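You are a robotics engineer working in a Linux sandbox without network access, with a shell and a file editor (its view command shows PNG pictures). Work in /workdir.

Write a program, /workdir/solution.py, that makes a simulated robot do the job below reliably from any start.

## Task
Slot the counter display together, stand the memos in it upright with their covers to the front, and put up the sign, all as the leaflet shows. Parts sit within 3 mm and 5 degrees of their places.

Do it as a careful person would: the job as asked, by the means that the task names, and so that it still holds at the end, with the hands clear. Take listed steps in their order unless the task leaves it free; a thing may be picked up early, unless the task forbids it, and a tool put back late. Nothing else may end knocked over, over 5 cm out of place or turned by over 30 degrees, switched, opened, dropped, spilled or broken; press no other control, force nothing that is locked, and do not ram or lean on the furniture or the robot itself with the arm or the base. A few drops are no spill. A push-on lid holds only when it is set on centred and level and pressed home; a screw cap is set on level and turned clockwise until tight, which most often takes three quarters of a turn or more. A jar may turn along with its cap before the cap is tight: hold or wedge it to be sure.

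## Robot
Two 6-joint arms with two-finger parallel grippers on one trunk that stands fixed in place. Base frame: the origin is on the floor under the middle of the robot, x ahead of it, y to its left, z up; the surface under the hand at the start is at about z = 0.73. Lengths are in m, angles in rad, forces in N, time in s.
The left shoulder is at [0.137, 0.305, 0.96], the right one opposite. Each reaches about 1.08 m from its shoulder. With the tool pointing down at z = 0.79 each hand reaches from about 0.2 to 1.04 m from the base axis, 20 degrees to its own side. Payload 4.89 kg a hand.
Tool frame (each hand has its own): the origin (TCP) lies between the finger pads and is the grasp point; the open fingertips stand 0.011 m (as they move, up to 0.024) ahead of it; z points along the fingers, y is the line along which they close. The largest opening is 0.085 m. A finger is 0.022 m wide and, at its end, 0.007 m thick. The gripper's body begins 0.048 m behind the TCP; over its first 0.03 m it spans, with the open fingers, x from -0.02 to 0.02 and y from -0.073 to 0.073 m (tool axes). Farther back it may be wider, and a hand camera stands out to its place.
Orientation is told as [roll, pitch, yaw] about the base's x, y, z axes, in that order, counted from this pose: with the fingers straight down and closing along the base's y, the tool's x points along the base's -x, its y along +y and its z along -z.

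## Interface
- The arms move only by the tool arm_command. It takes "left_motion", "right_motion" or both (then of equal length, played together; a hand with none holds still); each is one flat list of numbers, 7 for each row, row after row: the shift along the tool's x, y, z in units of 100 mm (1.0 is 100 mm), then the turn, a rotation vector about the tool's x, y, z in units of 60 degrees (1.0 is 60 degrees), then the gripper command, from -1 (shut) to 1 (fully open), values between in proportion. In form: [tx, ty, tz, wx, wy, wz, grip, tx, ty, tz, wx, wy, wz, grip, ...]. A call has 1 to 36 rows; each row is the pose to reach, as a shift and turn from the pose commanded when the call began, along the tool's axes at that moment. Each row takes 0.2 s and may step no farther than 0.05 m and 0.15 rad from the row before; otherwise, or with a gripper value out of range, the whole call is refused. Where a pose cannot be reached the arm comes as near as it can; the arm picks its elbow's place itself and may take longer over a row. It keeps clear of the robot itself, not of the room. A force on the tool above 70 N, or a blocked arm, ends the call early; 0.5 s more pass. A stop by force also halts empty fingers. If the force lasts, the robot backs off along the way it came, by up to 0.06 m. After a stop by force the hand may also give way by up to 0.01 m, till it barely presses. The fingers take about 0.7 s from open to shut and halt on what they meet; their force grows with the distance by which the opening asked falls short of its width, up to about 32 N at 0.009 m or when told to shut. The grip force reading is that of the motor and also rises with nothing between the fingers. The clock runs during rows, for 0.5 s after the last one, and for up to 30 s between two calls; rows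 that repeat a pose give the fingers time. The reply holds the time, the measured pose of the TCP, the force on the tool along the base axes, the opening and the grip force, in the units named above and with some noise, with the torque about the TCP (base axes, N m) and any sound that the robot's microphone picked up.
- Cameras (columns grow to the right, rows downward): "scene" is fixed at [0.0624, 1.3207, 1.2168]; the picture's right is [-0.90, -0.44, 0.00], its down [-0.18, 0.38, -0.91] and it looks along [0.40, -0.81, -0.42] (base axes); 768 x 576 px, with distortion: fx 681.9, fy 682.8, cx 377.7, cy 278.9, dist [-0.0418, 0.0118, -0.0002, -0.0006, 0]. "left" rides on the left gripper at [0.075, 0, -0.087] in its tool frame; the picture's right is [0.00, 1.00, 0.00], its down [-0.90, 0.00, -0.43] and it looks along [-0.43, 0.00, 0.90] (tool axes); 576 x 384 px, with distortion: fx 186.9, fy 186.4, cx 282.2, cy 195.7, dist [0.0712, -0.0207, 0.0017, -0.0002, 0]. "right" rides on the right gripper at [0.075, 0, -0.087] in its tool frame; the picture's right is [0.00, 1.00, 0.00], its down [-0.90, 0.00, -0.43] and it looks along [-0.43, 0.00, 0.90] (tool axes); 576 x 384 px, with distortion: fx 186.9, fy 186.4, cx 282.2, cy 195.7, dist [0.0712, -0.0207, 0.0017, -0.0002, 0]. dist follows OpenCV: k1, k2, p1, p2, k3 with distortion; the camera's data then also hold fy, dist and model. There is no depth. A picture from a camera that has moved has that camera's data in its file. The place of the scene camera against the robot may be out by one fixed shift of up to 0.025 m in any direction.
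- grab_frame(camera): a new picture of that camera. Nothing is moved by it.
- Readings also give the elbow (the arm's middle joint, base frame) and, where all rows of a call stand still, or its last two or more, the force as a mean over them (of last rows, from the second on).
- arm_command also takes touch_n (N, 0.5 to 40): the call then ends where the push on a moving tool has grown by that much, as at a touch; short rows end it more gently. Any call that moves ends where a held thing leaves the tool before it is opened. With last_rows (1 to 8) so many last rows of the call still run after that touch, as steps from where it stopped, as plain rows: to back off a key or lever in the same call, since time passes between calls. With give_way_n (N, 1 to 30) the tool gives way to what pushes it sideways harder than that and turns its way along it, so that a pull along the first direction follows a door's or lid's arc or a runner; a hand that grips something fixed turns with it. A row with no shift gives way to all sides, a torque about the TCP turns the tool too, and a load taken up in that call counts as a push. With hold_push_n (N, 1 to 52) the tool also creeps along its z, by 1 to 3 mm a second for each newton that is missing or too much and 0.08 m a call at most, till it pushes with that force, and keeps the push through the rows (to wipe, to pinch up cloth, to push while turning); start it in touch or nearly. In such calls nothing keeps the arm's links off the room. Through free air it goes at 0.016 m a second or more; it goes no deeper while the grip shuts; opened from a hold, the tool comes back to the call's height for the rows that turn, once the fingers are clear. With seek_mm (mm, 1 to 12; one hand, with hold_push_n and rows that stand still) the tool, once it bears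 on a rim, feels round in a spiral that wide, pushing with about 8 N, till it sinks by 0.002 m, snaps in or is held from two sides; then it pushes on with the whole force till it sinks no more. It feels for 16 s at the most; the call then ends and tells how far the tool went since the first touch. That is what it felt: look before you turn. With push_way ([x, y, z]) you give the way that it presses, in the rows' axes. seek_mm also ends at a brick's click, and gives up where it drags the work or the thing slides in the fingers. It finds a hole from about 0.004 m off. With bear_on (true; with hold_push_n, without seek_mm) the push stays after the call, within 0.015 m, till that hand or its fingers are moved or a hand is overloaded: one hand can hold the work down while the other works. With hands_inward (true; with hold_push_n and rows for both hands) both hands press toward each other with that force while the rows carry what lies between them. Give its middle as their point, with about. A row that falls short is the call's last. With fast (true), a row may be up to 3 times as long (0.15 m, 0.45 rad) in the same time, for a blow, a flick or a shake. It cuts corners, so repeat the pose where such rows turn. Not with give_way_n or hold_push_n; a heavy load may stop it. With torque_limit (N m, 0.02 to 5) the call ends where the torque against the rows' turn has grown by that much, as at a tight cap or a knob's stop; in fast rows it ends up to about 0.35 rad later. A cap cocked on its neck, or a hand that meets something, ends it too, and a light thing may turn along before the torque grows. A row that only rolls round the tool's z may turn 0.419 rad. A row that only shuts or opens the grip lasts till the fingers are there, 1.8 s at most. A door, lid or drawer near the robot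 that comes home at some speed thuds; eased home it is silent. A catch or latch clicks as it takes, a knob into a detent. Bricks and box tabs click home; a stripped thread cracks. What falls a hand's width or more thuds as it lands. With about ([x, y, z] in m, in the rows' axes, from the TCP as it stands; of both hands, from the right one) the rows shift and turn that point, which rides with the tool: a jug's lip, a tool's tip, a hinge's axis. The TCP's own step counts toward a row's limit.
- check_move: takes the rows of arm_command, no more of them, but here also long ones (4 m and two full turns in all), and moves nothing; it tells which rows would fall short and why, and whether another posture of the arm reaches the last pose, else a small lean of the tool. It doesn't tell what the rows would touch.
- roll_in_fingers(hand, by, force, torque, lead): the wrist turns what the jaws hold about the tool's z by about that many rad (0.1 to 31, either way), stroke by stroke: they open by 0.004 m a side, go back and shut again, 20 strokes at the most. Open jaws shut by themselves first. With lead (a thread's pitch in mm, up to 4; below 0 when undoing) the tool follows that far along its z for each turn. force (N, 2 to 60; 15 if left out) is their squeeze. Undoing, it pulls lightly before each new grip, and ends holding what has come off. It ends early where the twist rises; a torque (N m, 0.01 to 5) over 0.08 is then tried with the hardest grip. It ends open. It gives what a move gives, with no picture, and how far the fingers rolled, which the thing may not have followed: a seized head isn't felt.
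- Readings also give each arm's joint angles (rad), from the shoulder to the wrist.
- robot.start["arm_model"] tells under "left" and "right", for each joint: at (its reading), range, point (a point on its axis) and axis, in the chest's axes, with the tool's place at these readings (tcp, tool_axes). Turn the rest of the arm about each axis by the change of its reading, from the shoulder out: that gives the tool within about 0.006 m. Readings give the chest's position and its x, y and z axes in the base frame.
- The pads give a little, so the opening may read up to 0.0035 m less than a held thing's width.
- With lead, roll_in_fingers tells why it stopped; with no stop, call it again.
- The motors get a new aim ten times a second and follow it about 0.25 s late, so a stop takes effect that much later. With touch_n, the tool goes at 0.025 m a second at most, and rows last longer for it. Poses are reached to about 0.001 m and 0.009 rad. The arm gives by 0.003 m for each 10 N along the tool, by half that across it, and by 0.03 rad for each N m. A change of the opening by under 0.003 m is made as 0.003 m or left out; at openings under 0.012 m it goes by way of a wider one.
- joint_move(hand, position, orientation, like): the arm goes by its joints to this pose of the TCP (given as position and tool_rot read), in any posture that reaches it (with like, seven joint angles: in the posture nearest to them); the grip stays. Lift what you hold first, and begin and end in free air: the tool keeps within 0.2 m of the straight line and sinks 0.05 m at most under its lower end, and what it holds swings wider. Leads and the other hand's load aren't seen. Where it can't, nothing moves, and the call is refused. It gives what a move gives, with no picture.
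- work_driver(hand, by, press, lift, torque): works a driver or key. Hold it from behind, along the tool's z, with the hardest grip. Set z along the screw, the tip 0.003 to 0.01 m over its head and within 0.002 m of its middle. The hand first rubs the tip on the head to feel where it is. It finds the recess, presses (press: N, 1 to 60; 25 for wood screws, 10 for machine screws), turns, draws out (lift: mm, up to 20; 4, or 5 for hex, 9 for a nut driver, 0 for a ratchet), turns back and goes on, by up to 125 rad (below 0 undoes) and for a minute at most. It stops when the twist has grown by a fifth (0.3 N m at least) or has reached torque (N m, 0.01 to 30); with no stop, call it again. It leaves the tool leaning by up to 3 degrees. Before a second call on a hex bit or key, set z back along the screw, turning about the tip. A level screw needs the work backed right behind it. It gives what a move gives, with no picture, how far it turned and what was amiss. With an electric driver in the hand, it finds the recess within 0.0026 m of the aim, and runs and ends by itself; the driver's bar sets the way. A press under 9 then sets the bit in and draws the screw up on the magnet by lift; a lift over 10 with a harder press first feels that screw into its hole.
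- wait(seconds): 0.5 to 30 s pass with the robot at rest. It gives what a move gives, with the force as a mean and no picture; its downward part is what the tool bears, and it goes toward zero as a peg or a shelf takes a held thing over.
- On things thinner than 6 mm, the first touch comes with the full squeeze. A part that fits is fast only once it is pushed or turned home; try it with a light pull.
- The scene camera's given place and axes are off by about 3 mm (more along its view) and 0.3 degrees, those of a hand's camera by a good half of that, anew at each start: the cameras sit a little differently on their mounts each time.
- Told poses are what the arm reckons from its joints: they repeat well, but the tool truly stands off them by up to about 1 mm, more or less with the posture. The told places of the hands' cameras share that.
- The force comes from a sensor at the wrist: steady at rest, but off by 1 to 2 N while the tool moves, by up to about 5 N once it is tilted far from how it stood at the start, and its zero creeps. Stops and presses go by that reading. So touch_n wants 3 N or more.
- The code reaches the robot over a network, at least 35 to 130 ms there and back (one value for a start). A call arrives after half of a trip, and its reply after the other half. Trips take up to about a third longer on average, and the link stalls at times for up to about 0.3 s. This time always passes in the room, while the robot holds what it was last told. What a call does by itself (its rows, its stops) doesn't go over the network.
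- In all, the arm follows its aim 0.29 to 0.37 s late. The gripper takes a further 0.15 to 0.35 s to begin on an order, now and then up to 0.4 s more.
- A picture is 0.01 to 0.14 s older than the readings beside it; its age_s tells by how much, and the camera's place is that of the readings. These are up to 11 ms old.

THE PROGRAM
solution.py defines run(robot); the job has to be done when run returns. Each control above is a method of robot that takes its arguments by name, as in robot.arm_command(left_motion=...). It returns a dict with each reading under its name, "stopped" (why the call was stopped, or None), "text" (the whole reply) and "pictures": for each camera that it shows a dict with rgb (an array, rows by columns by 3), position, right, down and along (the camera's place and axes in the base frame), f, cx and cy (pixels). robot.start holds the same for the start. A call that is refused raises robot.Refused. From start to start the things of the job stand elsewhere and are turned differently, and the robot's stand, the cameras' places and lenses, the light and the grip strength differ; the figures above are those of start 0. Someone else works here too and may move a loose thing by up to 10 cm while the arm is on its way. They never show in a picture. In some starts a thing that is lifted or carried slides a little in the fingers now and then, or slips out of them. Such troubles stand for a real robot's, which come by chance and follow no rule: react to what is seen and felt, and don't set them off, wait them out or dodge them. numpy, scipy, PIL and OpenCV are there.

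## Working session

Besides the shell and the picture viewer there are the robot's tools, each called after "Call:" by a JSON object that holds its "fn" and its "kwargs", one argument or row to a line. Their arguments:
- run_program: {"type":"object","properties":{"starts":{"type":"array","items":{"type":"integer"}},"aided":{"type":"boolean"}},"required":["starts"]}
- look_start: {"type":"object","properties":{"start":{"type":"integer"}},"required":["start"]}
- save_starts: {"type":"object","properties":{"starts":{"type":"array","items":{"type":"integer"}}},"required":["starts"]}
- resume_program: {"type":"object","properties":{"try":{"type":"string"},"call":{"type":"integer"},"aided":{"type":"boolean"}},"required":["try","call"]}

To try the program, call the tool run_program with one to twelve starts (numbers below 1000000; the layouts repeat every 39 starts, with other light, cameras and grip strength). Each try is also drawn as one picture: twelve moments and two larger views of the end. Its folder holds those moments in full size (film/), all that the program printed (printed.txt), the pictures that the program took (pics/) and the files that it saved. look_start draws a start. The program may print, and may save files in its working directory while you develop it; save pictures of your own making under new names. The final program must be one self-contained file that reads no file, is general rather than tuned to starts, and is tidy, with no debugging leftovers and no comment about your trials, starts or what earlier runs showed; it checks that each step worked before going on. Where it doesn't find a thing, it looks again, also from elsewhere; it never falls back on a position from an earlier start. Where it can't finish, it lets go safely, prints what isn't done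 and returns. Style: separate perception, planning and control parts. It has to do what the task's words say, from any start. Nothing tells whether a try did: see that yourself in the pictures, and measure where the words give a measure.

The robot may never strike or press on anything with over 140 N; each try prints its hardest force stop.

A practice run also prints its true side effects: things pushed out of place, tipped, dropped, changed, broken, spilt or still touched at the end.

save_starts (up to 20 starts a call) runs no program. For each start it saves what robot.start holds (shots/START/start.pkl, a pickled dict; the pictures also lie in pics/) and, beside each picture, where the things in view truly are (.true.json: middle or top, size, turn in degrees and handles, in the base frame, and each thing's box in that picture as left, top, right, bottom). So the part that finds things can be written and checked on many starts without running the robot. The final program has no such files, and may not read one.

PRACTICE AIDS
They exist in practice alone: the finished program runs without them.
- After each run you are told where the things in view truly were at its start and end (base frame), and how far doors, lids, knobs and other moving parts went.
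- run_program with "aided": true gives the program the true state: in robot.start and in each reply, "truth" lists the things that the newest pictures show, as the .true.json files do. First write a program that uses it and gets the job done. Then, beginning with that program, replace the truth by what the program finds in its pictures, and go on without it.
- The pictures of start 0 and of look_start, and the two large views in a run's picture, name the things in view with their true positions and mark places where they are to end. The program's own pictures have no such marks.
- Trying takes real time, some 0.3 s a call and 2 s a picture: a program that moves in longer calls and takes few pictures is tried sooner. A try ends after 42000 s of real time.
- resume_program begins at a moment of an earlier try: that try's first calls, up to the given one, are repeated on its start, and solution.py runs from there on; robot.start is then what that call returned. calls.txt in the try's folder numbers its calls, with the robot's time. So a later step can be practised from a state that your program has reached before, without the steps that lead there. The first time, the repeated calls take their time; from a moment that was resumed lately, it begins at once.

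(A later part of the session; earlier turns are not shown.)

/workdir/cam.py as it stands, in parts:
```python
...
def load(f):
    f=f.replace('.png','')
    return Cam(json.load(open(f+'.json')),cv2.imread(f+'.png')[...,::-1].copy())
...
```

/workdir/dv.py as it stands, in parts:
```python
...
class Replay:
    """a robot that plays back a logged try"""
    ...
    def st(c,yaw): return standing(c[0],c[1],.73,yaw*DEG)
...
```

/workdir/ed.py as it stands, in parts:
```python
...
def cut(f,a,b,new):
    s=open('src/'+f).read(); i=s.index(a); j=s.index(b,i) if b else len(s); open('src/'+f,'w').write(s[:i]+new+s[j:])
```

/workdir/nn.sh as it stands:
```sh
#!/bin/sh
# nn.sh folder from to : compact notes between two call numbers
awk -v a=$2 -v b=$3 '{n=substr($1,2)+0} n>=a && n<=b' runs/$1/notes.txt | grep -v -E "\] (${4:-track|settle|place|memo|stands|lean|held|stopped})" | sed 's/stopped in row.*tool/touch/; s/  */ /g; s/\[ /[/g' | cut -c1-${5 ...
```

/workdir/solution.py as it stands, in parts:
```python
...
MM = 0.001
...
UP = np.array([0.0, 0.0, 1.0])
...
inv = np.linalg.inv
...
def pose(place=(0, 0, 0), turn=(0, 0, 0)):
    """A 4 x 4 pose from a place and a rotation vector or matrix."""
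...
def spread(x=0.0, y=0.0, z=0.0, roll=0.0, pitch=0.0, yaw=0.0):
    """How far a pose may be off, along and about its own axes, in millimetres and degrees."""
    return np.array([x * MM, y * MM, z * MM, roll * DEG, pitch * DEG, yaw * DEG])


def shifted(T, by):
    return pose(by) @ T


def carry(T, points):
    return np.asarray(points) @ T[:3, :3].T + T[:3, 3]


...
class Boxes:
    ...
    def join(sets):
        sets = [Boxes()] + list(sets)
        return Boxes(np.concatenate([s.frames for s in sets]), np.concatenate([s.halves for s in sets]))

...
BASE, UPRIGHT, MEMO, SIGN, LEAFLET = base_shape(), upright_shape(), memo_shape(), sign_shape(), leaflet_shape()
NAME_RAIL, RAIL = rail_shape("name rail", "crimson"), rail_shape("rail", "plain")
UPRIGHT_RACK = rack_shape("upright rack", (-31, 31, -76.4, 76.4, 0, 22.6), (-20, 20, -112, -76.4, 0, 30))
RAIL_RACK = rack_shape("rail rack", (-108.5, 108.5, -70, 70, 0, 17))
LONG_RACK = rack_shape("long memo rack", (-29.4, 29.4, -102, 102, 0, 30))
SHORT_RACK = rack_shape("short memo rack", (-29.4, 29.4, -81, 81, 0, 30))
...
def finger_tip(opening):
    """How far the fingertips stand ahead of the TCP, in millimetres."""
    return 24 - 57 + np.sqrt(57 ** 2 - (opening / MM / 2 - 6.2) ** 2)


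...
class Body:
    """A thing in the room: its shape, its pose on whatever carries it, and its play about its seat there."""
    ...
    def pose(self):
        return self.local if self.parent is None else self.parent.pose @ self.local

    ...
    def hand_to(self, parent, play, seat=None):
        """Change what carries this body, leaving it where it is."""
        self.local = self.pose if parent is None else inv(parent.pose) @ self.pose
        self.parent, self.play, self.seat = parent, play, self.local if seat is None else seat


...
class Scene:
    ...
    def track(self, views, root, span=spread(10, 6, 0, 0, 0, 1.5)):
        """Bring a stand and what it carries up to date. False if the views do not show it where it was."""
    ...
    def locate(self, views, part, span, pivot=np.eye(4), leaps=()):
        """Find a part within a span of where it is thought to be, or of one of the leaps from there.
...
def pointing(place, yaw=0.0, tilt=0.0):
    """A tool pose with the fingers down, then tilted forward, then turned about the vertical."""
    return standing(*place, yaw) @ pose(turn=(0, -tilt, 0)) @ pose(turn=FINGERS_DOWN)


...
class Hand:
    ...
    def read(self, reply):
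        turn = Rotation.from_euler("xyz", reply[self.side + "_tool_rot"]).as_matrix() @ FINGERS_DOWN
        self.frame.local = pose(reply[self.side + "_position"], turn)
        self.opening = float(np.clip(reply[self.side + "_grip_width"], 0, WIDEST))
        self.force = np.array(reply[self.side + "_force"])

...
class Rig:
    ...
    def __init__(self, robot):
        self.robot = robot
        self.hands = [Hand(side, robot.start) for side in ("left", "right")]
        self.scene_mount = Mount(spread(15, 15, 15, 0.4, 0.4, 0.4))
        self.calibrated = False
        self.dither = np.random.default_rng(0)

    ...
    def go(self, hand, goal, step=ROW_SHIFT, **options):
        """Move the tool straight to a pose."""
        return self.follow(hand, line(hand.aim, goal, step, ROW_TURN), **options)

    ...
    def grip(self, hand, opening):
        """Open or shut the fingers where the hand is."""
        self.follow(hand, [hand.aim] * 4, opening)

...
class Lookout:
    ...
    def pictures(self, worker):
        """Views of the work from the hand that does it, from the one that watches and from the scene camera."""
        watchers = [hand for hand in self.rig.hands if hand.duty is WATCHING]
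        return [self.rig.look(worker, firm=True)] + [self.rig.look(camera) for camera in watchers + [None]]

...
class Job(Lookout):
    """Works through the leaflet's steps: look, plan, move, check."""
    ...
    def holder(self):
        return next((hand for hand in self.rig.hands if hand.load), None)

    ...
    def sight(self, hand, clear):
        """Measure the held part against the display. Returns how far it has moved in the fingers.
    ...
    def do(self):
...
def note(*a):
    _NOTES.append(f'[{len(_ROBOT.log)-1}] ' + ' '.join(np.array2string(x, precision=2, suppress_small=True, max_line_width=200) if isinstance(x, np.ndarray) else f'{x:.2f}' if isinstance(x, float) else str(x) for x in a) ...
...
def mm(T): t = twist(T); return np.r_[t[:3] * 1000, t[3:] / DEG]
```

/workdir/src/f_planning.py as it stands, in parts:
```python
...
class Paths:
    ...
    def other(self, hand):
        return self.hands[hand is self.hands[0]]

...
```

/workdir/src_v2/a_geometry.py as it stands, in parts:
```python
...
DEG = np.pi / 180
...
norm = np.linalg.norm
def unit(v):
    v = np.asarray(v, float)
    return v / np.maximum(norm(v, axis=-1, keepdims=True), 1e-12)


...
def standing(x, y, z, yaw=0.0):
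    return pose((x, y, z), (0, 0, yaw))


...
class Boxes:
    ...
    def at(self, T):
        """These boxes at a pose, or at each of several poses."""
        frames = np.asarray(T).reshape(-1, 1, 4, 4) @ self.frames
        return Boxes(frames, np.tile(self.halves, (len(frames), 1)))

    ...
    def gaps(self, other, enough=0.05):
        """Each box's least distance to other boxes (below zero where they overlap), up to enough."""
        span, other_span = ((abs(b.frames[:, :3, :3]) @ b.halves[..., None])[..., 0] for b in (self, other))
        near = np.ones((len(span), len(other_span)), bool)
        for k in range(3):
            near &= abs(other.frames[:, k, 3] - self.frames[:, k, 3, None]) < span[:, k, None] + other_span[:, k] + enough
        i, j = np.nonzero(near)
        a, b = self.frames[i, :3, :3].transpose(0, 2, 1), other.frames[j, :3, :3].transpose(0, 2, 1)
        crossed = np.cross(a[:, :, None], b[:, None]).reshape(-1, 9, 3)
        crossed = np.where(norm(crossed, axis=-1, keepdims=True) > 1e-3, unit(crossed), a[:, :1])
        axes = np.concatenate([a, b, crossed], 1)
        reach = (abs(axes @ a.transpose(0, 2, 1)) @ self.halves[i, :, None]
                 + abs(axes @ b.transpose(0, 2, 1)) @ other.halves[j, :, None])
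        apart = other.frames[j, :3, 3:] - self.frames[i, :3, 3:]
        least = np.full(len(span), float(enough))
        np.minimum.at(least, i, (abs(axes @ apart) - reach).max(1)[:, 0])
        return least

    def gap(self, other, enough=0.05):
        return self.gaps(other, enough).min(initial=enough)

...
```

View /workdir/v/a.jpg

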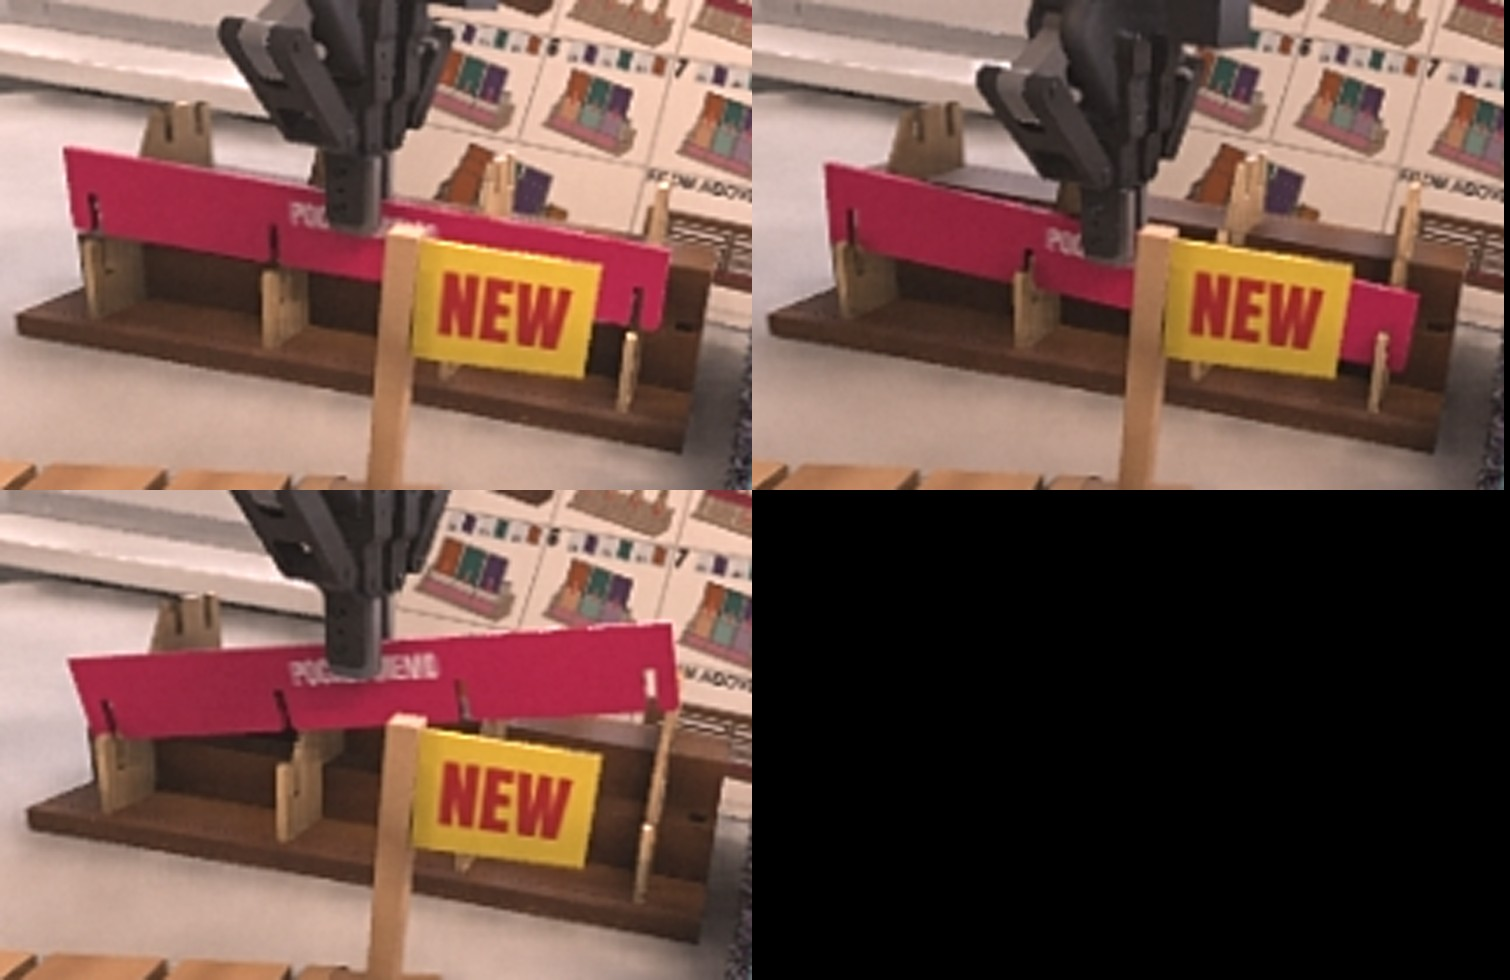

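```bash
cd /workdir && for s in 156 158 167 159 157 168; do echo "--- $s"; awk '/== name rail/{f=1} f' runs/013_start$s/notes.txt | grep -E "aimed|lowered|==|pressed|sits|TROUBLE|DROP|handover" | sed 's/  */ /g; s/\[ /[/g' | cut -c1-130 | head -${N:-16}; done
```

```text
--- 156
[195] == name rail left [0. 0. 47.85 0. 180. 0. ]
[217] aimed (0, 0) [0.05 -0. -0.13 0.01 -0.04 0.2 ]
[221] lowered False 33.64 [-0.81 0.5 26.91 -0.24 2.68 0.12] [-0.5 1.4 4.1]
[228] aimed (0, 0) [-0.18 0. -1.11 -0.1 0.31 -0.18]
[232] lowered False 34.73 [-1.09 -0.06 26.53 -0.08 3.27 -0.46] [-1.2 0. 3.2]
[236] TROUBLE name rail the part cannot be brought to its seat as it is held
[237] handover [549.09 308.76 1088.26 123.19 -102.89 26.52] [-81.16 0. 46.65 0. 148. 0. ]
[264] aimed (0, -1) [-0.08 0.35 -0.29 0.16 -0.08 0.22]
[268] lowered False 40.64 [0.86 -0.31 31.39 0.07 -3.68 0.57] [-1.4 -3.3 3.1]
[272] TROUBLE name rail the part cannot be brought to its seat as it is held
[273] handover [512.17 232.38 1030.13 -79.09 137.58 17.81] [12.09 -0. 47.77 -179.56 0. 12.56]
[292] TROUBLE name rail the part met something over its seat
[302] TROUBLE name rail the part met something over its seat
[316] aimed (0, -1) [0.19 0.11 0.12 -0.18 -0.11 0.01]
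[320] lowered True 41.88 [-0.86 -1.51 37.87 -0.45 1.6 -0.11] [0.6 2. 1.2]
[328] aimed (1, 0) [0.23 0.22 0.02 0.16 -0.02 0.07]
--- 158
--- 167
[303] == name rail left [0. 0. 47.85 0. 180. 0. ]
[330] aimed (0, 0) [-0.54 -0.11 0.07 0.21 -0.05 -0.01]
[334] lowered False 27.54 [-0.39 -0.62 26.91 0.09 -0.25 -0.11] [1.4 -0.5 4.1]
[338] lowered False 24.68 [0. -0.43 24.14 -0.13 -0.22 -0.04] [0.2 -0.8 4.3]
[342] lowered True 20.41 [0.79 -0.71 19.97 -0.52 -0.17 -0.01] [0.1 -0.3 1.5]
[346] lowered True 20.36 [0.82 -0.68 19.94 -0.67 -0.17 0. ] [0. -0.6 0.7]
[352] aimed (0, 0) [0.51 0.1 -0.21 -0.14 -0.01 0.1 ]
[356] lowered False 35.55 [0.43 0.24 27.83 -0.31 3.07 -0.2 ] [0.4 -4.7 5.1]
[362] aimed (0, 1) [-0.25 -0.42 0.31 -0.38 -0.08 -0.01]
[366] lowered False 35.62 [0.14 -0.05 27.62 -0.28 3.19 -0.35] [1.4 -5.4 4.1]
[367] TROUBLE name rail the part does not go in
[378] TROUBLE name rail the part cannot be brought to its seat as it is held
[379] TROUBLE name rail neither hand can bring the part to its seat
[380] TROUBLE name rail neither hand can bring the part to its seat
[381] TROUBLE name rail neither hand can bring the part to its seat
[382] TROUBLE name rail neither hand can bring the part to its seat
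--- 159
[189] == name rail left [-68.16 0. 47.54 178.25 -0. 25.05]
[213] aimed (0, 0) [-0. 0.05 -1. 0.35 -0.07 -0.23]
[217] lowered False 29.93 [-0.54 1.18 25.62 0.21 1.71 -0.51] [-1. -2.8 4.8]
[224] aimed (0, 0) [-0.36 -0.12 -0.54 0.02 -0.14 -0.1 ]
[228] lowered False 31.51 [0.24 0.01 27.4 0.04 -1.63 0.06] [1.6 -0.7 2.3]
[234] aimed (0, 1) [0.48 -0.11 -0.29 0.27 -0.18 -0.05]
[238] lowered False 29.49 [-0.47 1.04 24.53 -0.17 1.97 -0.07] [-0.7 -1. 4.8]
[239] TROUBLE name rail the part does not go in
[246] TROUBLE name rail the part cannot be brought to its seat as it is held
[247] handover [760.1 155.36 1053.7 113.07 -134.14 5.05] [77. 0. 47.85 180. -0. 0. ]
[274] aimed (0, 0) [0.72 -0.05 -0.1 -0.18 -0.05 -0.24]
[278] lowered False 29.33 [0.25 -0.11 27.22 0.05 0.84 -0.25] [-1. -0.7 1.2]
[282] lowered False 29.50 [0. -0.24 24.58 0.17 1.96 -0.24] [-1.4 -1.1 1.5]
[288] aimed (0, 2) [-0.34 -0.1 -0.09 -0.23 -0.38 0.2 ]
[292] lowered False 31.16 [-0.21 2.14 27.85 0.1 1.31 0.03] [-1.1 -0.2 1.3]
[301] aimed (0, -2) [-0.17 0.27 0.98 0.05 0.3 -0.2 ]
--- 157
[355] == name rail left [-0.55 0. 47.83 179.89 -0. 6.28]
[381] aimed (0, 0) [0.38 -0.15 -0.28 -0.06 0.02 -0.16]
[385] lowered False 32.89 [-0.89 0.13 26.44 -0.17 2.57 -0.24] [1.6 2.6 1.9]
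[392] aimed (0, 0) [0.03 0.06 0.35 0.11 0.28 -0.17]
[396] lowered False 33.61 [-0.71 0.69 25.37 0.03 3.28 -0.41] [0.4 0.5 2.5]
[405] aimed (0, 1) [-0.17 0.1 0.44 -0.01 0.22 0.1 ]
[409] lowered False 32.89 [-0.25 0.71 25.57 -0.39 2.91 0.18] [1.1 -1.2 2.2]
[410] TROUBLE name rail the part does not go in
[423] aimed (0, -1) [-0.28 0.26 0.37 -0.13 0.47 0.03]
[427] lowered False 24.43 [0.28 -0.23 24.16 0.09 0.11 0.08] [0.1 0. 2. ]
[431] lowered False -0.34 [0.14 -0.46 -1.2 0.2 -0.34 0.02] [-0.7 1. 7.2]
[436] pressed left [-3.51 -2.03 65.78 168.33 45.11 -23.66] True 1.82 [-0.3 -0.6 1.2]
[440] sits name rail 0.75 [-0.32 -0.54 -0.64] -0.27 [0.63 -0.14 0.02]
[440] == rail 1 left [-1.63 0. 47.67 179.01 -0. 18.82]
[463] aimed (0, 0) [-0.24 -0.4 -0.66 0.02 -0.01 0.03]
[467] lowered False 27.12 [-0.62 -0.19 25.7 -0.32 0.56 0.04] [0.9 1.5 2.6]
--- 168
[217] == name rail left [-2.68 0. 47.37 177.27 -0. 31.26]
[227] TROUBLE name rail the rail rack was hard to see
[229] == name rail left [-2.68 0. 47.37 177.27 -0. 31.26]
[250] aimed (0, -1) [0.29 -0.16 -0.35 0.01 0.06 -0.05]
[254] lowered False 26.10 [0.45 -0.59 25.93 -0.24 0.07 -0.14] [-0.7 -0.4 0.5]
[258] lowered False 8.48 [0.12 -0.42 5.13 -0.26 1.33 -0.15] [-0.7 -0.7 1.5]
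[263] pressed left [0. -0. 63.66 173.87 -46.59 -0. ] True 0.04 [-1. -0.6 1.5]
[267] sits name rail 0.79 [0.01 -0.11 0.61] 0.88 [-0.88 0.09 0.02]
[267] == rail 1 left [-3.68 0. 46.93 174.65 -0. 43.55]
[276] TROUBLE rail 1 the rail rack was hard to see
[278] == rail 1 left [-3.68 0. 46.93 174.65 -0. 43.55]
[286] TROUBLE rail 1 the rail rack was hard to see
[288] == rail 1 left [-3.68 0. 46.93 174.65 -0. 43.55]
[298] TROUBLE rail 1 the rail rack was hard to see
[300] == rail 1 left [-3.68 0. 46.93 174.65 -0. 43.55]
[308] TROUBLE rail 1 the rail rack was hard to seeawk: fatal: cannot open file `runs/013_start158/notes.txt' for reading: No such file or directory
```

```bash
cd /workdir && for s in 156 158 167 159 157 168 160; do echo "--- $s"; awk '/== name rail/{exit} 1' runs/013_start$s/notes.txt | grep -E "sits" | sed 's/  */ /g; s/\[ /[/g' | cut -c1-130 | head -${N:-7}; done; sed -n 1,200p src_v2/h_job.py | grep -n "def insert" -A42
```

```text
--- 156
[79] sits upright 0.69 [-0.43 -0.15 0.18] 0.26 [-0.1 0.18 -0.18]
[117] sits upright 0.74 [-0.29 0.01 0.85] 0.94 [0.23 -0.09 -0.04]
[156] sits upright 0.70 [-0.32 0.13 1.53] 1.67 [0.16 -0.17 -0.1 ]
[195] sits upright 0.69 [-0.07 0.16 0.45] 0.61 [-0.06 -0.18 -0.03]
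--- 158
--- 167
[75] sits upright 0.70 [-0.3 0.05 0.12] 0.43 [0.08 0.68 -0.17]
[116] sits upright 0.75 [-0.55 0.04 1.03] 1.33 [0.01 0.66 -0.22]
[157] sits upright 0.73 [-0.74 0.14 2.11] 2.26 [-0.08 0.33 -0.17]
[194] sits upright 0.73 [-0.73 -0.09 2. ] 2.09 [0.04 0.21 -0.01]
[252] sits upright 0.75 [-1.03 0.25 1.81] 1.90 [-0.3 0.16 -0.25]
[303] sits upright 0.72 [-0.69 -0.13 1.06] 1.22 [-0.13 0.33 0.18]
--- 159
[74] sits upright 0.75 [-0.23 0.3 1.03] 1.25 [0.03 0.48 0.19]
[111] sits upright 0.79 [-0.43 -0.11 0.8 ] 0.91 [-0.13 0.23 -0.11]
[152] sits upright 0.79 [-0.09 0.15 0.54] 0.58 [-0.17 -0.04 -0.26]
[189] sits upright 0.76 [-0.11 -0.02 0.57] 0.76 [0.03 -0.23 -0.01]
--- 157
[181] sits upright 0.79 [0.11 -0.24 0.09] 0.38 [0.11 0.62 0.21]
[239] sits upright 0.72 [-0.05 -0.02 0.06] 0.10 [0.23 0.06 -0.28]
[305] sits upright 0.72 [-0.11 0.29 0.8 ] 0.92 [0.02 0.26 -0.03]
[355] sits upright 0.68 [0.11 0.11 -0.06] -0.01 [-0.11 -0.05 0.11]
--- 168
[106] sits upright 0.69 [0.3 0.14 -0.29] 0.16 [0.08 -0.55 0.5 ]
[143] sits upright 0.71 [-0.02 0.16 0.22] 0.37 [-0.06 0.33 -0.33]
[183] sits upright 0.73 [-0.1 0.12 -0.31] -0.29 [0.01 0.04 0.16]
[217] sits upright 0.81 [-0.05 -0.16 -0.26] -0.16 [-0.02 -0.12 0.19]
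--- 160
[478] sits upright 0.77 [-0.19 -0.2 0.92] 1.40 [0.41 1.01 0.32]
[626] sits upright 0.72 [0.11 0.21 0.54] 0.57 [-0.04 0.05 0.23]
[667] sits upright 0.69 [-0.15 -0.43 0.04] 0.07 [0.01 0.07 0.27]awk: fatal: cannot open file `runs/013_start158/notes.txt' for reading: No such file or directory
```

```bash
cd /workdir && ls runs | tr '\n' ' '; ls src_v2 src_v1; grep -n "def " src_v2/h_job.py | head -40; for s in 012_start127 012_start132; do echo "--- $s"; awk '/== name rail/{f=1} /== orange/{f=0} f' runs/$s/notes.txt | grep -vE "track|settle|locate|stands|lean" | sed 's/  */ /g; s/\[ /[/g' | cut -c1-140 | head -36; done
```

```text
003_start10 004_start10 005_start10 006_start10 007_start10 007_start13 008_start1 008_start12 008_start2 008_start23 008_start25 008_start31 008_start6 008_start8 009_start10 010_start10 011_start27 012_start118 012_start124 012_start127 012_start132 013_start156 013_start157 013_start158 013_start159 013_start160 013_start164 013_start167 013_start168 src_v1:
a_geometry.py
b_kit.py
c_vision.py
d_survey.py
e_scene.py
f_planning.py
g_control.py
h_job.py
kin.py

src_v2:
a_geometry.py
b_kit.py
c_vision.py
d_survey.py
e_scene.py
f_planning.py
g_control.py
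h_job.py
kin.py
10:    def __init__(self, robot):
14:    def move(self, hand, goal):
22:    def park(self, hand):
27:    def travel(self, hand, goal):
33:    def look_from(self, target, toward, distance=0.3):
40:    def look_round(self, root, height=0.06):
45:    def scan(self):
61:    def survey(self):
81:    def relocate(self, root):
91:    def confirm(self, views, root):
97:    def watch(self):
116:    def __init__(self, robot):
120:    def holder(self):
123:    def close_on(self, pick, goal):
138:    def approach(self, pick):
151:    def take(self, pick, step, attempt):
174:    def let_go(self, hand, stand, seat, play):
181:    def find_load(self, views, hand):
187:    def hand_over(self, giver, step):
206:    def aim(self, hand, step):
226:    def insert(self, hand, step, setting, attempt):
233:        def height():
239:            def misfit(tool):
257:    def press(self, hand, step, grasp):
279:    def sits_well(self, views, part):
286:    def set_in(self, hand, step, attempt):
300:    def shift_base(self):
316:    def carry_out(self, step, attempt):
332:    def recover(self):
342:    def insist(self, name, action):
354:    def do(self):
371:def run(robot):
--- 012_start127
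[152] == name rail left [0. 0. 47.85 0. 180. 0. ]
[160] gripped 3.80 [-0.2 1.4 1. ] [0.48 -0.2 1.25 0.29 -0.11 0.03]
[162] lifted [0.2 0.5 -1. ] 0.69 297 0.62 307
[165] held [0.06 -0. 0.01 -0.04 0.03 -0.03] [0.45 0.14 0.82 0.18 0.48 0.1 ]
[168] held [-0.07 -0.01 0.11 -0.09 0.04 0. ] [0.46 0.14 0.84 0.18 0.49 0.1 ]
[174] entered (0, 0) False [0.63 -0.19 28.56 -0.31 0.14 -0.22] [-1. -0.5 1.4]
[175] stopped stopped in row 12 (left hand): the force on the tool changed by as much as was asked; the commanded pose now lies on the row's
[175] lowered True [1.11 0.07 9.66 -0.2 0.14 -0.22] [0.1 -0.7 -0.8]
[182] stopped stopped in row 6 (left hand): the force on the tool changed by as much as was asked; the commanded pose now lies on the row's 
[182] entered (0, 1) True [0.3 1.03 33.48 -0.2 -0.26 -0.11] [-3. -0.6 -1.2]
[188] stopped stopped in row 6 (left hand): the force on the tool changed by as much as was asked; the commanded pose now lies on the row's 
[188] entered (0, -1) True [-0.38 -0.96 35.26 -0.09 0.09 0.12] [1. 0.1 -2. ]
[194] entered (-1, 0) False [-1.21 -0.09 29.25 -0.09 0.49 0.18] [-1.7 -1.3 3.7]
[195] stopped stopped in row 8 (left hand): the force on the tool changed by as much as was asked; the commanded pose now lies on the row's 
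[195] lowered True [0.63 0.1 18.86 -0.09 0.09 0.06] [-1.4 -2.3 2. ]
[197] TROUBLE name rail the part does not go in
[200] held [0.15 -0. -0. -0.02 -0.2 0. ] [0.45 0.14 0.83 0.18 0.48 0.1 ]
[203] held [-0.09 -0.01 0.06 -0.05 -0.11 -0.07] [0.48 0.14 0.85 0.18 0.5 0.1 ]
[208] entered (0, 0) False [0.52 -0.09 28.7 -0.11 0.37 0.01] [1. 1.5 3.4]
[209] lowered False [-0.08 0.23 3.6 0. 0.37 0.07] [-0.1 1.1 3.4]
[214] stopped stopped in row 15 (left hand): the force on the tool changed by as much as was asked; the commanded pose now lies on the row's
[214] pressed -30 True -0.28 [0.3 0.3 2.5]
[217] sits name rail 0.81 [-0.07 0.1 0. -0.13 -0.13 0.09]
[217] == rail 1 left [0. 0. 47.85 0. 180. 0. ]
[224] gripped 3.80 [0. 1.2 0.4] [-0.9 0.09 -0.45 -0.11 -0.17 0.16]
[226] lifted [0.4 1.6 -0.8] 0.75 233 0.73 247
[229] held [0.16 -0.01 -0.06 -0.03 -0. -0.06] [0.46 0.14 0.8 0.18 0.46 0.09]
[232] held [-0.03 -0. -0.02 -0.04 0.04 -0.02] [0.44 0.14 0.8 0.18 0.46 0.1 ]
[238] entered (0, 0) False [-0.77 -0.04 28.88 -0.14 -0.08 -0.23] [-0.2 0.3 2.6]
[239] stopped stopped in row 16 (left hand): the force on the tool changed by as much as was asked; the commanded pose now lies on the row's
[239] lowered True [-0.77 0.2 -1.22 0.15 -0.08 -0.23] [0.2 1.1 1.1]
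[244] stopped stopped in row 15 (left hand): the force on the tool changed by as much as was asked; the commanded pose now lies on the row's
[244] pressed -30 True -0.07 [0.5 0.4 1.7]
[247] sits rail 0.81 [-0.1 0.25 0.02 0.46 -0.07 -0.01]
[247] == rail 2 left [0. 0. 47.85 0. 180. 0. ]
[254] gripped 3.80 [-0.2 1.6 -0.4] [-0.28 -0.33 0.04 -0.11 -0.29 0.14]
--- 012_start132
```

```bash
cd /workdir && cat > ft.py <<'EOF'
"""ft.py folder side from to : force/torque of a hand in the base's (display) frame given yaw"""
from dv import *
log=pickle.load(open('runs/'+sys.argv[1]+'/log.pkl','rb')); side=sys.argv[2]; yaw=float(sys.argv[5])*DEG
R=standing(0,0,0,yaw)[:3,:3]
for k in range(int(sys.argv[3]),int(sys.argv[4])+1):
    name,kw,r=log[k]
    if side+'_force' in r: print(k,name[:4],'rows',len(kw.get(side+'_motion',[]))//7,'p',(R.T@np.array(r[side+'_position'])*1000).round(1),'F',(R.T@np.array(r[side+'_force'])).round(1),'T',(R.T@np.array(r[side+'_torque'])).round(2),'w %.1f'%(r[side+'_grip_width']*1000),r[side+'_finger_force'],'STOP' if r['stopped'] else '')
EOF
python3 ft.py 013_start164 left 219 250 -90.8; python3 ft.py 013_start167 left 327 367 -73
```

```text
219 arm_ rows 9 p [-440.5  601.8  833.2] F [-0.2  0.3  0.3] T [-0.05 -0.03  0.02] w 4.1 21.5 
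223 arm_ rows 1 p [-440.5  601.9  831.4] F [-0.1  0.1 -0.1] T [-0.02 -0.01  0.02] w 4.1 21.1 
224 arm_ rows 1 p [-440.5  601.6  831.4] F [-0.2  0.1  0.3] T [-0.02 -0.03  0.01] w 4.1 21.4 
225 arm_ rows 1 p [-441.   602.6  831.3] F [-0.1  0.2  0.3] T [-0.04 -0.02 -0.01] w 4.1 20.8 
226 arm_ rows 11 p [-439.8  602.8  817.5] F [1.5 0.4 4.1] T [-0.    0.08 -0.03] w 4.1 21.4 
230 arm_ rows 8 p [-441.3  602.8  854.9] F [-3.2 -0.5 -3.4] T [-0.08 -0.14  0.06] w 4.1 20.8 
234 arm_ rows 2 p [-429.   602.1  832. ] F [-3.2  0.5 -2.4] T [ 0.02 -0.27 -0.06] w 4.1 21.5 
235 arm_ rows 11 p [-427.8  602.   817.5] F [2.4 1.4 3.4] T [-0.01 -0.07 -0.02] w 4.1 21.1 
239 arm_ rows 8 p [-429.1  602.3  854.9] F [-3.9 -0.7 -3.1] T [-0.07 -0.27  0.07] w 4.1 21.2 
243 arm_ rows 2 p [-416.8  602.5  831. ] F [-3.9 -0.1 -2.4] T [-0.05 -0.22  0.06] w 4.1 21.1 
244 arm_ rows 1 p [-416.7  602.8  830.9] F [-4.1 -0.4 -2.3] T [-0.03 -0.22  0.05] w 4.1 21.4 
245 arm_ rows 10 p [-415.2  603.   817.8] F [-1.6 -0.5  3.9] T [-0.09 -0.01  0.05] w 4.1 21.0 
249 arm_ rows 8 p [-417.1  603.3  855.7] F [-3.9 -0.6 -4.5] T [-0.07 -0.19  0.06] w 4.1 21.4 
250 arm_ rows 2 p [-416.2  603.2  863.8] F [-3.7  0.  -2.5] T [-0.06 -0.08  0.  ] w 4.1 20.9 
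327 arm_ rows 1 p [-348.3  582.4  829.6] F [ 1.1 -0.   0.2] T [0.03 0.18 0.01] w 4.0 25.5 
328 arm_ rows 1 p [-346.7  583.4  829.5] F [0.8 0.1 0.1] T [-0.01  0.13  0.01] w 4.0 25.2 
329 arm_ rows 1 p [-346.7  583.3  829.4] F [0.5 0.  0.1] T [-0.01  0.12  0.01] w 4.0 24.9 
330 arm_ rows 1 p [-348.1  582.8  829.3] F [1.  0.1 0.3] T [-0.    0.16  0.  ] w 4.0 24.8 
331 arm_ rows 10 p [-348.4  582.5  815.5] F [0.9 1.2 4.1] T [-0.01 -0.02  0.  ] w 4.0 25.5 
335 arm_ rows 2 p [-348.2  582.9  812.7] F [ 0.8 -0.   4.3] T [-0.03  0.08  0.  ] w 4.0 25.0 
339 arm_ rows 16 p [-348.4  582.7  808.3] F [0.3 0.  1.5] T [-0.03  0.06  0.01] w 4.0 24.8 STOP
343 arm_ rows 13 p [-348.4  582.8  808.3] F [ 0.6 -0.2  0.7] T [0.   0.08 0.01] w 4.0 25.2 STOP
347 arm_ rows 8 p [-348.4  582.7  848.4] F [ 0.5  0.4 -0.6] T [-0.05  0.09 -0.01] w 4.0 25.0 
351 arm_ rows 1 p [-347.1  582.1  829. ] F [0.8 0.4 0.3] T [-0.05  0.12  0.02] w 4.0 25.0 
352 arm_ rows 1 p [-346.4  582.9  829.1] F [ 0.5 -0.1 -0.1] T [0.02 0.09 0.02] w 4.0 24.6 
353 arm_ rows 10 p [-345.6  583.4  815.9] F [ 4.6 -1.   5.1] T [-0.06  0.12 -0.01] w 4.0 24.6 
357 arm_ rows 8 p [-347.3  583.7  853.4] F [-2.6 -0.6 -2.9] T [-0.06 -0.02  0.08] w 4.0 25.2 
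361 arm_ rows 2 p [-336.2  583.7  830.3] F [ 0.9 -1.   0.7] T [-0.07  0.02  0.17] w 4.0 24.8 
362 arm_ rows 1 p [-337.1  583.3  830.3] F [ 3.7 -0.7  0.8] T [-0.05 -0.05  0.12] w 4.0 25.4 
363 arm_ rows 11 p [-336.5  583.7  816.6] F [ 5.6 -0.2  4.1] T [-0.08  0.1   0.05] w 4.0 25.0 
367 arm_ rows 8 p [-338.4  583.2  853.9] F [-2.2 -0.1 -2.6] T [-0.07 -0.03  0.05] w 4.0 24.9 
```

```bash
cd /workdir
cat > state.py <<'EOF'
def _snap(job):
    sc = job.scene; B = list(sc.bodies) + [b for b in job.fallen if b not in sc.bodies]
    frames = [h.frame for h in job.rig.hands]
    def ref(b): return None if b is None else ('hand', frames.index(b)) if b in frames else ('body', B.index(b))
    return dict(bodies=[(b.shape.name, b.local, b.seat, b.play, ref(b.parent), b.colour, b in sc.bodies) for b in B],
                stands={s.name: B.index(b) for s, b in sc.stands.items()},
                hands=[(h.mount.local, ref(h.load), h.duty, h.aim, h.asked) for h in job.rig.hands],
                scene=job.rig.scene_mount.local, calibrated=job.rig.calibrated,
                fallen=[(B.index(b), T) for b, T in job.fallen.items()],
                steps=[(ref(s.part), s.origin and (ref(s.origin[0]),) + tuple(s.origin[1:]), s.done) for s in job.steps])
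def _restore(job, d):
    S = {s.name: s for s in (BASE, UPRIGHT, MEMO, SIGN, LEAFLET, NAME_RAIL, RAIL, UPRIGHT_RACK, RAIL_RACK, LONG_RACK, SHORT_RACK)}
    B = [Body(S[r[0]], r[1]) for r in d['bodies']]
    def get(r): return None if r is None else job.rig.hands[r[1]].frame if r[0] == 'hand' else B[r[1]]
    for b, r in zip(B, d['bodies']): b.seat, b.play, b.parent, b.colour = r[2], r[3], get(r[4]), r[5]
    job.scene.bodies[:] = [b for b, r in zip(B, d['bodies']) if r[6]]
    job.scene.stands.update({S[n]: B[k] for n, k in d['stands'].items()})
    for h, r in zip(job.rig.hands, d['hands']): h.mount.local, h.load, h.duty, h.aim, h.asked = r[0], get(r[1]), r[2], r[3], r[4]
    job.rig.scene_mount.local, job.rig.calibrated = d['scene'], d['calibrated']
    job.fallen.update({B[k]: T for k, T in d['fallen']})
    for s, r in zip(job.steps, d['steps']): s.part, s.origin, s.done = get(r[0]), r[1] and (get(r[1][0]),) + tuple(r[1][1:]), r[2]
EOF
cat > replay_state.py <<'EOF'
"""replay_state.py folder call... : replay with the folder's own solution and store the states just before the next calls"""
import sys,pickle,os
from dv import Replay
folder='runs/'+sys.argv[1]; calls=sorted(map(int,sys.argv[2:])); G={'__name__':'sol'}
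exec(open(folder+'/solution.py').read(),G); exec(open('state.py').read(),G); G['note']=lambda *a:None
out=pickle.load(open(folder+'/states.pkl','rb')) if os.path.exists(folder+'/states.pkl') else {}
class R(Replay):
    def __getattr__(s,name):
        f=Replay.__getattr__(s,name)
        def call(**kw):
            if s.k in calls:
                out[s.k]=G['_snap'](job)
                if s.k==calls[-1]: pickle.dump(out,open(folder+'/states.pkl','wb')); sys.exit()
            return f(**kw)
        return call
job=G['Job'](R(folder)); job.do()
EOF
cat > mkres.py <<'EOF'
"""mkres.py folder call [script] : solution.py that restores the state at that call and runs script's go(job) (default: job.assemble())"""
import sys,pickle,glob,base64
folder='runs/'+sys.argv[1]; st=pickle.load(open(folder+'/states.pkl','rb')); k=int(sys.argv[2])
if k not in st: sys.exit('have '+str(sorted(st)))
start=pickle.load(open(folder+'/log.pkl','rb'))[0][2]
src=''.join(open(f).read() for f in sorted(glob.glob('src/[a-z]_*.py')))
src+=(open(sys.argv[3]).read() if len(sys.argv)>3 else 'def go(job): job.assemble()\n')
src+='''
def run(robot):
    import pickle, base64
    state, model = pickle.loads(base64.b64decode(%r))
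    robot.start.update(model)
    job = Job(robot); _restore(job, state); go(job)
'''%base64.b64encode(pickle.dumps((st[k],{x:start[x] for x in ('arm_model','chest position')})))
open('solution.py','w').write(src+open('state.py').read()+open('harness.py').read())
EOF
ls runs/013_start164 runs/013_start158; cat runs/013_start158/printed.txt | tail -5; tail -3 runs/013_start158/calls.txt | cut -c1-200
```

```text
runs/013_start158:
calls.txt
film
film.png
pics
printed.txt
solution.py

runs/013_start164:
calls.txt
film
film.png
log.pkl
notes.txt
pics
printed.txt
solution.py
name rail: the part cannot be brought to its seat as it is held
283 447.2 s grab_frame
284 447.3 s grab_frame
285 450.5 s arm_command
```

```bash
cd /workdir && cat ed.py && python3 - <<'EOF'
from ed import *
cut('a_geometry','        i, j = np.nonzero(near)\n','    def gap(self','''        least, pairs = np.full(len(span), float(enough)), np.argwhere(near)
        for first in range(0, len(pairs), 20000):
            i, j = pairs[first:first + 20000].T
            np.minimum.at(least, i, self._apart(self.frames[i], self.halves[i], other.frames[j], other.halves[j]))
        return least

    @staticmethod
    def _apart(frames, halves, other_frames, other_halves):
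        """For pairs of boxes, the widest gap along any of the axes that may separate them."""
        a, b = frames[:, :3, :3].transpose(0, 2, 1), other_frames[:, :3, :3].transpose(0, 2, 1)
        crossed = np.cross(a[:, :, None], b[:, None]).reshape(-1, 9, 3)
        crossed = np.where(norm(crossed, axis=-1, keepdims=True) > 1e-3, unit(crossed), a[:, :1])
        axes = np.concatenate([a, b, crossed], 1)
        reach = (abs(axes @ frames[:, :3, :3]) @ halves[..., None]
                 + abs(axes @ other_frames[:, :3, :3]) @ other_halves[..., None])
        return (abs(axes @ (other_frames[:, :3, 3:] - frames[:, :3, 3:])) - reach).max(1)[:, 0]

''')
EOF
sed -n '/def gaps(self/,/def gap(self/p' src/a_geometry.py | head -20; time python3 replay_state.py 013_start164 201 225
```

```text
def sub(f,a,b,n=1):
    s=open('src/'+f).read(); assert s.count(a)>=1,(f,a); open('src/'+f,'w').write(s.replace(a,b) if n==0 else s.replace(a,b,n))
def cut(f,a,b,new):
    s=open('src/'+f).read(); i=s.index(a); j=s.index(b,i) if b else len(s); open('src/'+f,'w').write(s[:i]+new+s[j:])
    def gaps(self, other, enough=0.05):
        """Each box's least distance to other boxes (below zero where they overlap), up to enough."""
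        span, other_span = ((abs(b.frames[:, :3, :3]) @ b.halves[..., None])[..., 0] for b in (self, other))
        near = np.ones((len(span), len(other_span)), bool)
        for k in range(3):
            near &= abs(other.frames[:, k, 3] - self.frames[:, k, 3, None]) < span[:, k, None] + other_span[:, k] + enough
        i, j = np.nonzero(near)
        a, b = self.frames[i, :3, :3].transpose(0, 2, 1), other.frames[j, :3, :3].transpose(0, 2, 1)
        crossed = np.cross(a[:, :, None], b[:, None]).reshape(-1, 9, 3)
        crossed = np.where(norm(crossed, axis=-1, keepdims=True) > 1e-3, unit(crossed), a[:, :1])
        axes = np.concatenate([a, b, crossed], 1)
        reach = (abs(axes @ a.transpose(0, 2, 1)) @ self.halves[i, :, None]
                 + abs(axes @ b.transpose(0, 2, 1)) @ other.halves[j, :, None])
        apart = other.frames[j, :3, 3:] - self.frames[i, :3, 3:]
        least = np.full(len(span), float(enough))
        np.minimum.at(least, i, (abs(axes @ apart) - reach).max(1)[:, 0])
        return least

    def gap(self, other, enough=0.05):Traceback (most recent call last):
  File "<stdin>", line 2, in <module>
  File "/workdir/ed.py", line 4, in cut
    s=open('src/'+f).read(); i=s.index(a); j=s.index(b,i) if b else len(s); open('src/'+f,'w').write(s[:i]+new+s[j:])
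      ~~~~^^^^^^^^^^
FileNotFoundError: [Errno 2] No such file or directory: 'src/a_geometry'

real	0m41.224s
user	0m57.259s
sys	0m0.740s
```

```bash
cd /workdir && sed -i "s#open('src/'+f#open('src/'+f.replace('.py','')+'.py'#g" ed.py && python3 - <<'EOF'
from ed import *
cut('a_geometry','        i, j = np.nonzero(near)\n','    def gap(self','''        least, pairs = np.full(len(span), float(enough)), np.argwhere(near)
        for first in range(0, len(pairs), 20000):
            i, j = pairs[first:first + 20000].T
            np.minimum.at(least, i, self._apart(self.frames[i], self.halves[i], other.frames[j], other.halves[j]))
        return least

    @staticmethod
    def _apart(frames, halves, other_frames, other_halves):
        """For pairs of boxes, the widest gap along any of the axes that may separate them."""
        a, b = frames[:, :3, :3].transpose(0, 2, 1), other_frames[:, :3, :3].transpose(0, 2, 1)
        crossed = np.cross(a[:, :, None], b[:, None]).reshape(-1, 9, 3)
        crossed = np.where(norm(crossed, axis=-1, keepdims=True) > 1e-3, unit(crossed), a[:, :1])
        axes = np.concatenate([a, b, crossed], 1)
        reach = (abs(axes @ frames[:, :3, :3]) @ halves[..., None]
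                 + abs(axes @ other_frames[:, :3, :3]) @ other_halves[..., None])
        return (abs(axes @ (other_frames[:, :3, 3:] - frames[:, :3, 3:])) - reach).max(1)[:, 0]

''')
EOF
cat > x_rail.py <<'EOF'
def ft(job, hand, tag):
    r = job.rig.robot.wait(seconds=0.5); R = job.scene.stands[BASE].pose[:3, :3]
    for h in job.rig.hands: h.read(r)
    note(tag, R.T @ np.array(r[hand.side + '_force']), R.T @ np.array(r[hand.side + '_torque']))
def where(job, hand, part, seat):
    views = job.pictures(hand); job.scene.track(views, job.scene.stands[BASE])
    job.scene.locate(views, part, spread(3, 0, 25, 0, 7, 0), pose((0, 0, 0.02)))
    note('at', mm(inv(job.scene.stands[BASE].pose @ seat) @ part.pose))
def go(job):
    hand = job.holder(); part = hand.load; step = job.steps[4]; base = job.scene.stands[BASE]; rig = job.rig
    ft(job, hand, 'free')
    for k in range(8):
        rig.go(hand, shifted(hand.aim, -0.0012 * UP)); ft(job, hand, str(mm(inv(base.pose @ step.seat) @ part.pose)[:3].round(1)))
    job.sight(hand, False); note('at', mm(inv(base.pose @ step.seat) @ part.pose))
    hand.load = None; part.hand_to(base, spread(1, 1, 2, 2, 1, 0.3))
    rig.grip(hand, 0.014); ft(job, hand, 'open')
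    where(job, hand, part, step.seat)
    rig.go(hand, shifted(hand.aim, 0.04 * UP), 0.012)
    rig.grip(hand, 0)
    for n in range(7):
        ends = carry(inv(base.pose @ step.seat) @ part.pose, [(-0.132, 0, 0), (0.132, 0, 0)])[:, 2]
        x = 0.0 if abs(ends[1] - ends[0]) < 0.002 else 0.088 * np.sign(ends[1] - ends[0])
        top = (inv(base.pose @ step.seat) @ part.pose @ (x, 0, 0.04, 1))[2]
        tool = base.pose @ step.seat @ pointing((x, 0, top), 30 * DEG) @ pose((0, 0, -finger_tip(0) * MM))
        rig.go(hand, shifted(tool, 0.045 * UP)); rig.go(hand, shifted(tool, 0.003 * UP), 0.012)
        for k in range(5):
            rig.go(hand, shifted(hand.aim, -0.002 * UP), 0.001); ft(job, hand, 'press %d %.1f' % (x * 1000, (hand.pose - tool)[2, 3] * 1000 + top * 1000 - 40))
            if hand.force[2] > 15: break
        where(job, hand, part, step.seat)
        rig.go(hand, shifted(hand.aim, 0.02 * UP))
EOF
python3 mkres.py 013_start164 225 x_rail.py && python3 -m py_compile solution.py
```

```text
(no output)
```

Call:
{"fn": "resume_program", "kwargs": {
  "try": "013_start164",
  "call": 225
}}

```text
start 164: the program ran to its end; ended at 510 s after 130 calls; force stops 0; side effects: none; picture: runs/014_start164/film.png
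truly, at the start (base frame, m): display base middle [0.637, 0.43, 0.766], turned -91.0 degrees; slotted upright middle [0.465, 0.511, 0.789], turned -81.0 degrees; slotted upright middle [0.472, 0.471, 0.789], turned -81.0 degrees; slotted upright middle [0.478, 0.432, 0.789], turned -81.0 degrees; slotted upright middle [0.485, 0.392, 0.789], turned -81.0 degrees; name rail middle [0.532, 0.676, 0.756], turned 8.0 degrees; slotted rail middle [0.527, 0.712, 0.756], turned 8.0 degrees; slotted rail middle [0.522, 0.748, 0.756], turned 8.0 degrees; slotted rail middle [0.518, 0.783, 0.756], turned 8.0 degrees; pocket memo middle [0.6, 0.203, 0.799], turned -94.0 degrees; pocket memo middle [0.517, 0.047, 0.799], turned -75.0 degrees; pocket memo middle [0.516, 0.209, 0.799], turned -94.0 degrees; pocket memo middle [0.599, 0.068, 0.799], turned -75.0 degrees; pocket memo middle [0.474, 0.211, 0.799], turned -94.0 degrees; pocket memo middle [0.642, 0.201, 0.799], turned -94.0 degrees; pocket memo middle [0.558, 0.058, 0.799], turned -75.0 degrees
truly, at the end (base frame, m): display base middle [0.637, 0.429, 0.766], turned -91.0 degrees; slotted upright middle [0.639, 0.561, 0.787], turned -91.0 degrees; slotted upright middle [0.636, 0.385, 0.787], turned -91.0 degrees; slotted upright middle [0.635, 0.297, 0.787], turned -91.0 degrees; slotted upright middle [0.638, 0.473, 0.787], turned -91.0 degrees; name rail middle [0.608, 0.43, 0.762], turned -91.0 degrees; slotted rail middle [0.527, 0.712, 0.756], turned 8.0 degrees; slotted rail middle [0.522, 0.748, 0.756], turned 8.0 degrees; slotted rail middle [0.518, 0.783, 0.756], turned 8.0 degrees; pocket memo middle [0.6, 0.203, 0.799], turned -94.0 degrees; pocket memo middle [0.517, 0.047, 0.799], turned -75.0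 degrees; pocket memo middle [0.516, 0.209, 0.799], turned -94.0 degrees; pocket memo middle [0.599, 0.068, 0.799], turned -75.0 degrees; pocket memo middle [0.474, 0.211, 0.799], turned -94.0 degrees; pocket memo middle [0.642, 0.201, 0.799], turned -94.0 degrees; pocket memo middle [0.558, 0.058, 0.799], turned -75.0 degrees
```

```bash
cd /workdir && ./nn.sh 014_start164 0 272 'settle|place|memo|lean|track|stands|locate|held' 100 | cut -d' ' -f2-
```

```text
free [-0. 0.3 0.1] [-0.06 -0. -0.01]
[0. 0.4 39.1] [0.1 0.3 0.1] [-0.06 -0. 0.01]
[0. 0.4 37.9] [0.09 0.4 0.3 ] [-0.06 0.01 0.01]
[0. 0.2 36.9] [0.1 0.3 0.4] [-0.05 -0. 0.01]
[0.1 0.3 35.5] [-0.21 0.4 0.5 ] [-0.07 -0.03 0.01]
[-0.2 0.5 34.6] [0.7 0.31 1.8 ] [-0.08 0.08 0.02]
[0.1 0.5 32.9] [1.3 0.32 1.8 ] [-0.04 0.16 0.01]
[-0.1 0.4 32.4] [0.99 0.61 1.8 ] [-0.09 0.18 0.02]
[0.2 0.4 30.8] [1.09 0.52 2. ] [-0.07 0.13 0.01]
at [-1.17 -0.03 32.01 -0.01 1.3 -0.25]
open [0.3 0.2 0.4] [-0.05 0.02 0.02]
at [-1.32 -0.36 29.97 -0.55 2.23 -0.28]
press -88 34.9 [0.1 0.2 0.3] [-0.04 0.01 0.01]
press -88 33.5 [0.59 0.61 2.2 ] [-0.02 0.01 0.01]
press -88 31.9 [-0.2 0.2 3.5] [0.02 -0.01 0.01]
press -88 28.6 [0.01 -0.6 0.2 ] [0.07 -0.01 0.01]
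press -88 26.8 [0.2 -0.1 0.6] [0.01 0.02 0. ]
at [-0.42 -0.69 22.26 -3.38 2.47 -0.05]
press -88 27.1 [-0.6 0.09 0.1 ] [-0.04 -0.08 -0. ]
press -88 26.7 [0. -0.3 4.1] [-0.08 -0.06 0.01]
press -88 23.8 [-0.1 -0.2 1. ] [-0.05 -0. 0. ]
press -88 22.8 [-0.91 0.79 2.8 ] [-0.08 -0.08 -0.01]
press -88 20.7 [-0.79 -0.51 3.5 ] [-0.02 -0.05 -0. ]
at [0.66 -2.35 16.56 -9.52 1.99 -0.69]
press -88 20.7 [-0.4 -0.01 0.9 ] [-0.01 -0.06 -0. ]
press -88 19.4 [-0.6 0.09 2.5 ] [0.01 -0.01 -0. ]
press -88 17.9 [-0.39 -0.41 4.4 ] [-0.03 0.01 0. ]
press -88 14.1 [0.01 -0.4 0.1 ] [0.03 -0.01 -0.02]
press -88 12.4 [-0.19 -0.5 1. ] [-0.01 -0.03 -0. ]
at [-0.78 -5.34 7.21 -11.1 2.69 -0.5 ]
press -88 12.3 [-0.2 -0. 1.3] [-0.08 -0.04 0.01]
press -88 9.9 [-0.3 0.3 0.4] [-0.06 -0.04 -0. ]
press -88 9.4 [-0.4 -0.21 2.9 ] [-0.02 -0.05 0.01]
press -88 6.0 [-0.4 0.09 1.4 ] [-0.09 0.01 0. ]
press -88 5.8 [0. -0.2 4.9] [-0.12 0.02 -0.01]
at [0.37 -1.4 3.99 -6.91 0.78 -0.21]
press -88 6.3 [-0.3 -0. 0.3] [-0.01 -0.04 0.01]
press -88 5.8 [0.61 -0.59 4.1 ] [-0.05 0.05 0.04]
press -88 4.0 [-1.62 1.38 2.7 ] [-0.11 0.01 0. ]
press -88 1.5 [-1.61 0.38 3.8 ] [-0.06 -0.05 0.01]
press -88 0.6 [-0.89 -0.41 5.3 ] [-0.07 -0.06 0.04]
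at [0.08 -1.05 2.21 -5.34 -0.09 0.06]
press 0 3.1 [-0.39 -0.51 0.2 ] [0.06 -0.06 -0. ]
press 0 1.2 [-0.71 0.49 0.2 ] [-0.08 -0.1 -0. ]
press 0 0.7 [-0.39 -0.61 3.7 ] [-0.07 -0.08 -0.02]
press 0 0.7 [-0.47 -1.61 7.3 ] [-0.08 -0.11 -0. ]
press 0 0.7 [-0.06 -2.7 12.2 ] [-0.13 -0.1 0.02]
at [0.25 -0.69 1.48 -5.5 0.01 0.22]
press 0 2.4 [-0.4 -0.31 0.5 ] [0.02 -0.07 0.01]
press 0 0.6 [-0.8 0.19 0.6 ] [-0.04 -0.11 0.02]
press 0 0.5 [-0.79 -0.91 5.1 ] [-0.06 -0.14 0.03]
press 0 0.5 [-0.56 -2.31 10.1 ] [-0.08 -0.16 0.02]
press 0 0.5 [-0.35 -3.41 14.9 ] [-0.12 -0.15 0.02]
at [0.13 -0.75 1.55 -5.45 -0.08 0.1 ]
real 179.87 cpu 4.25
```

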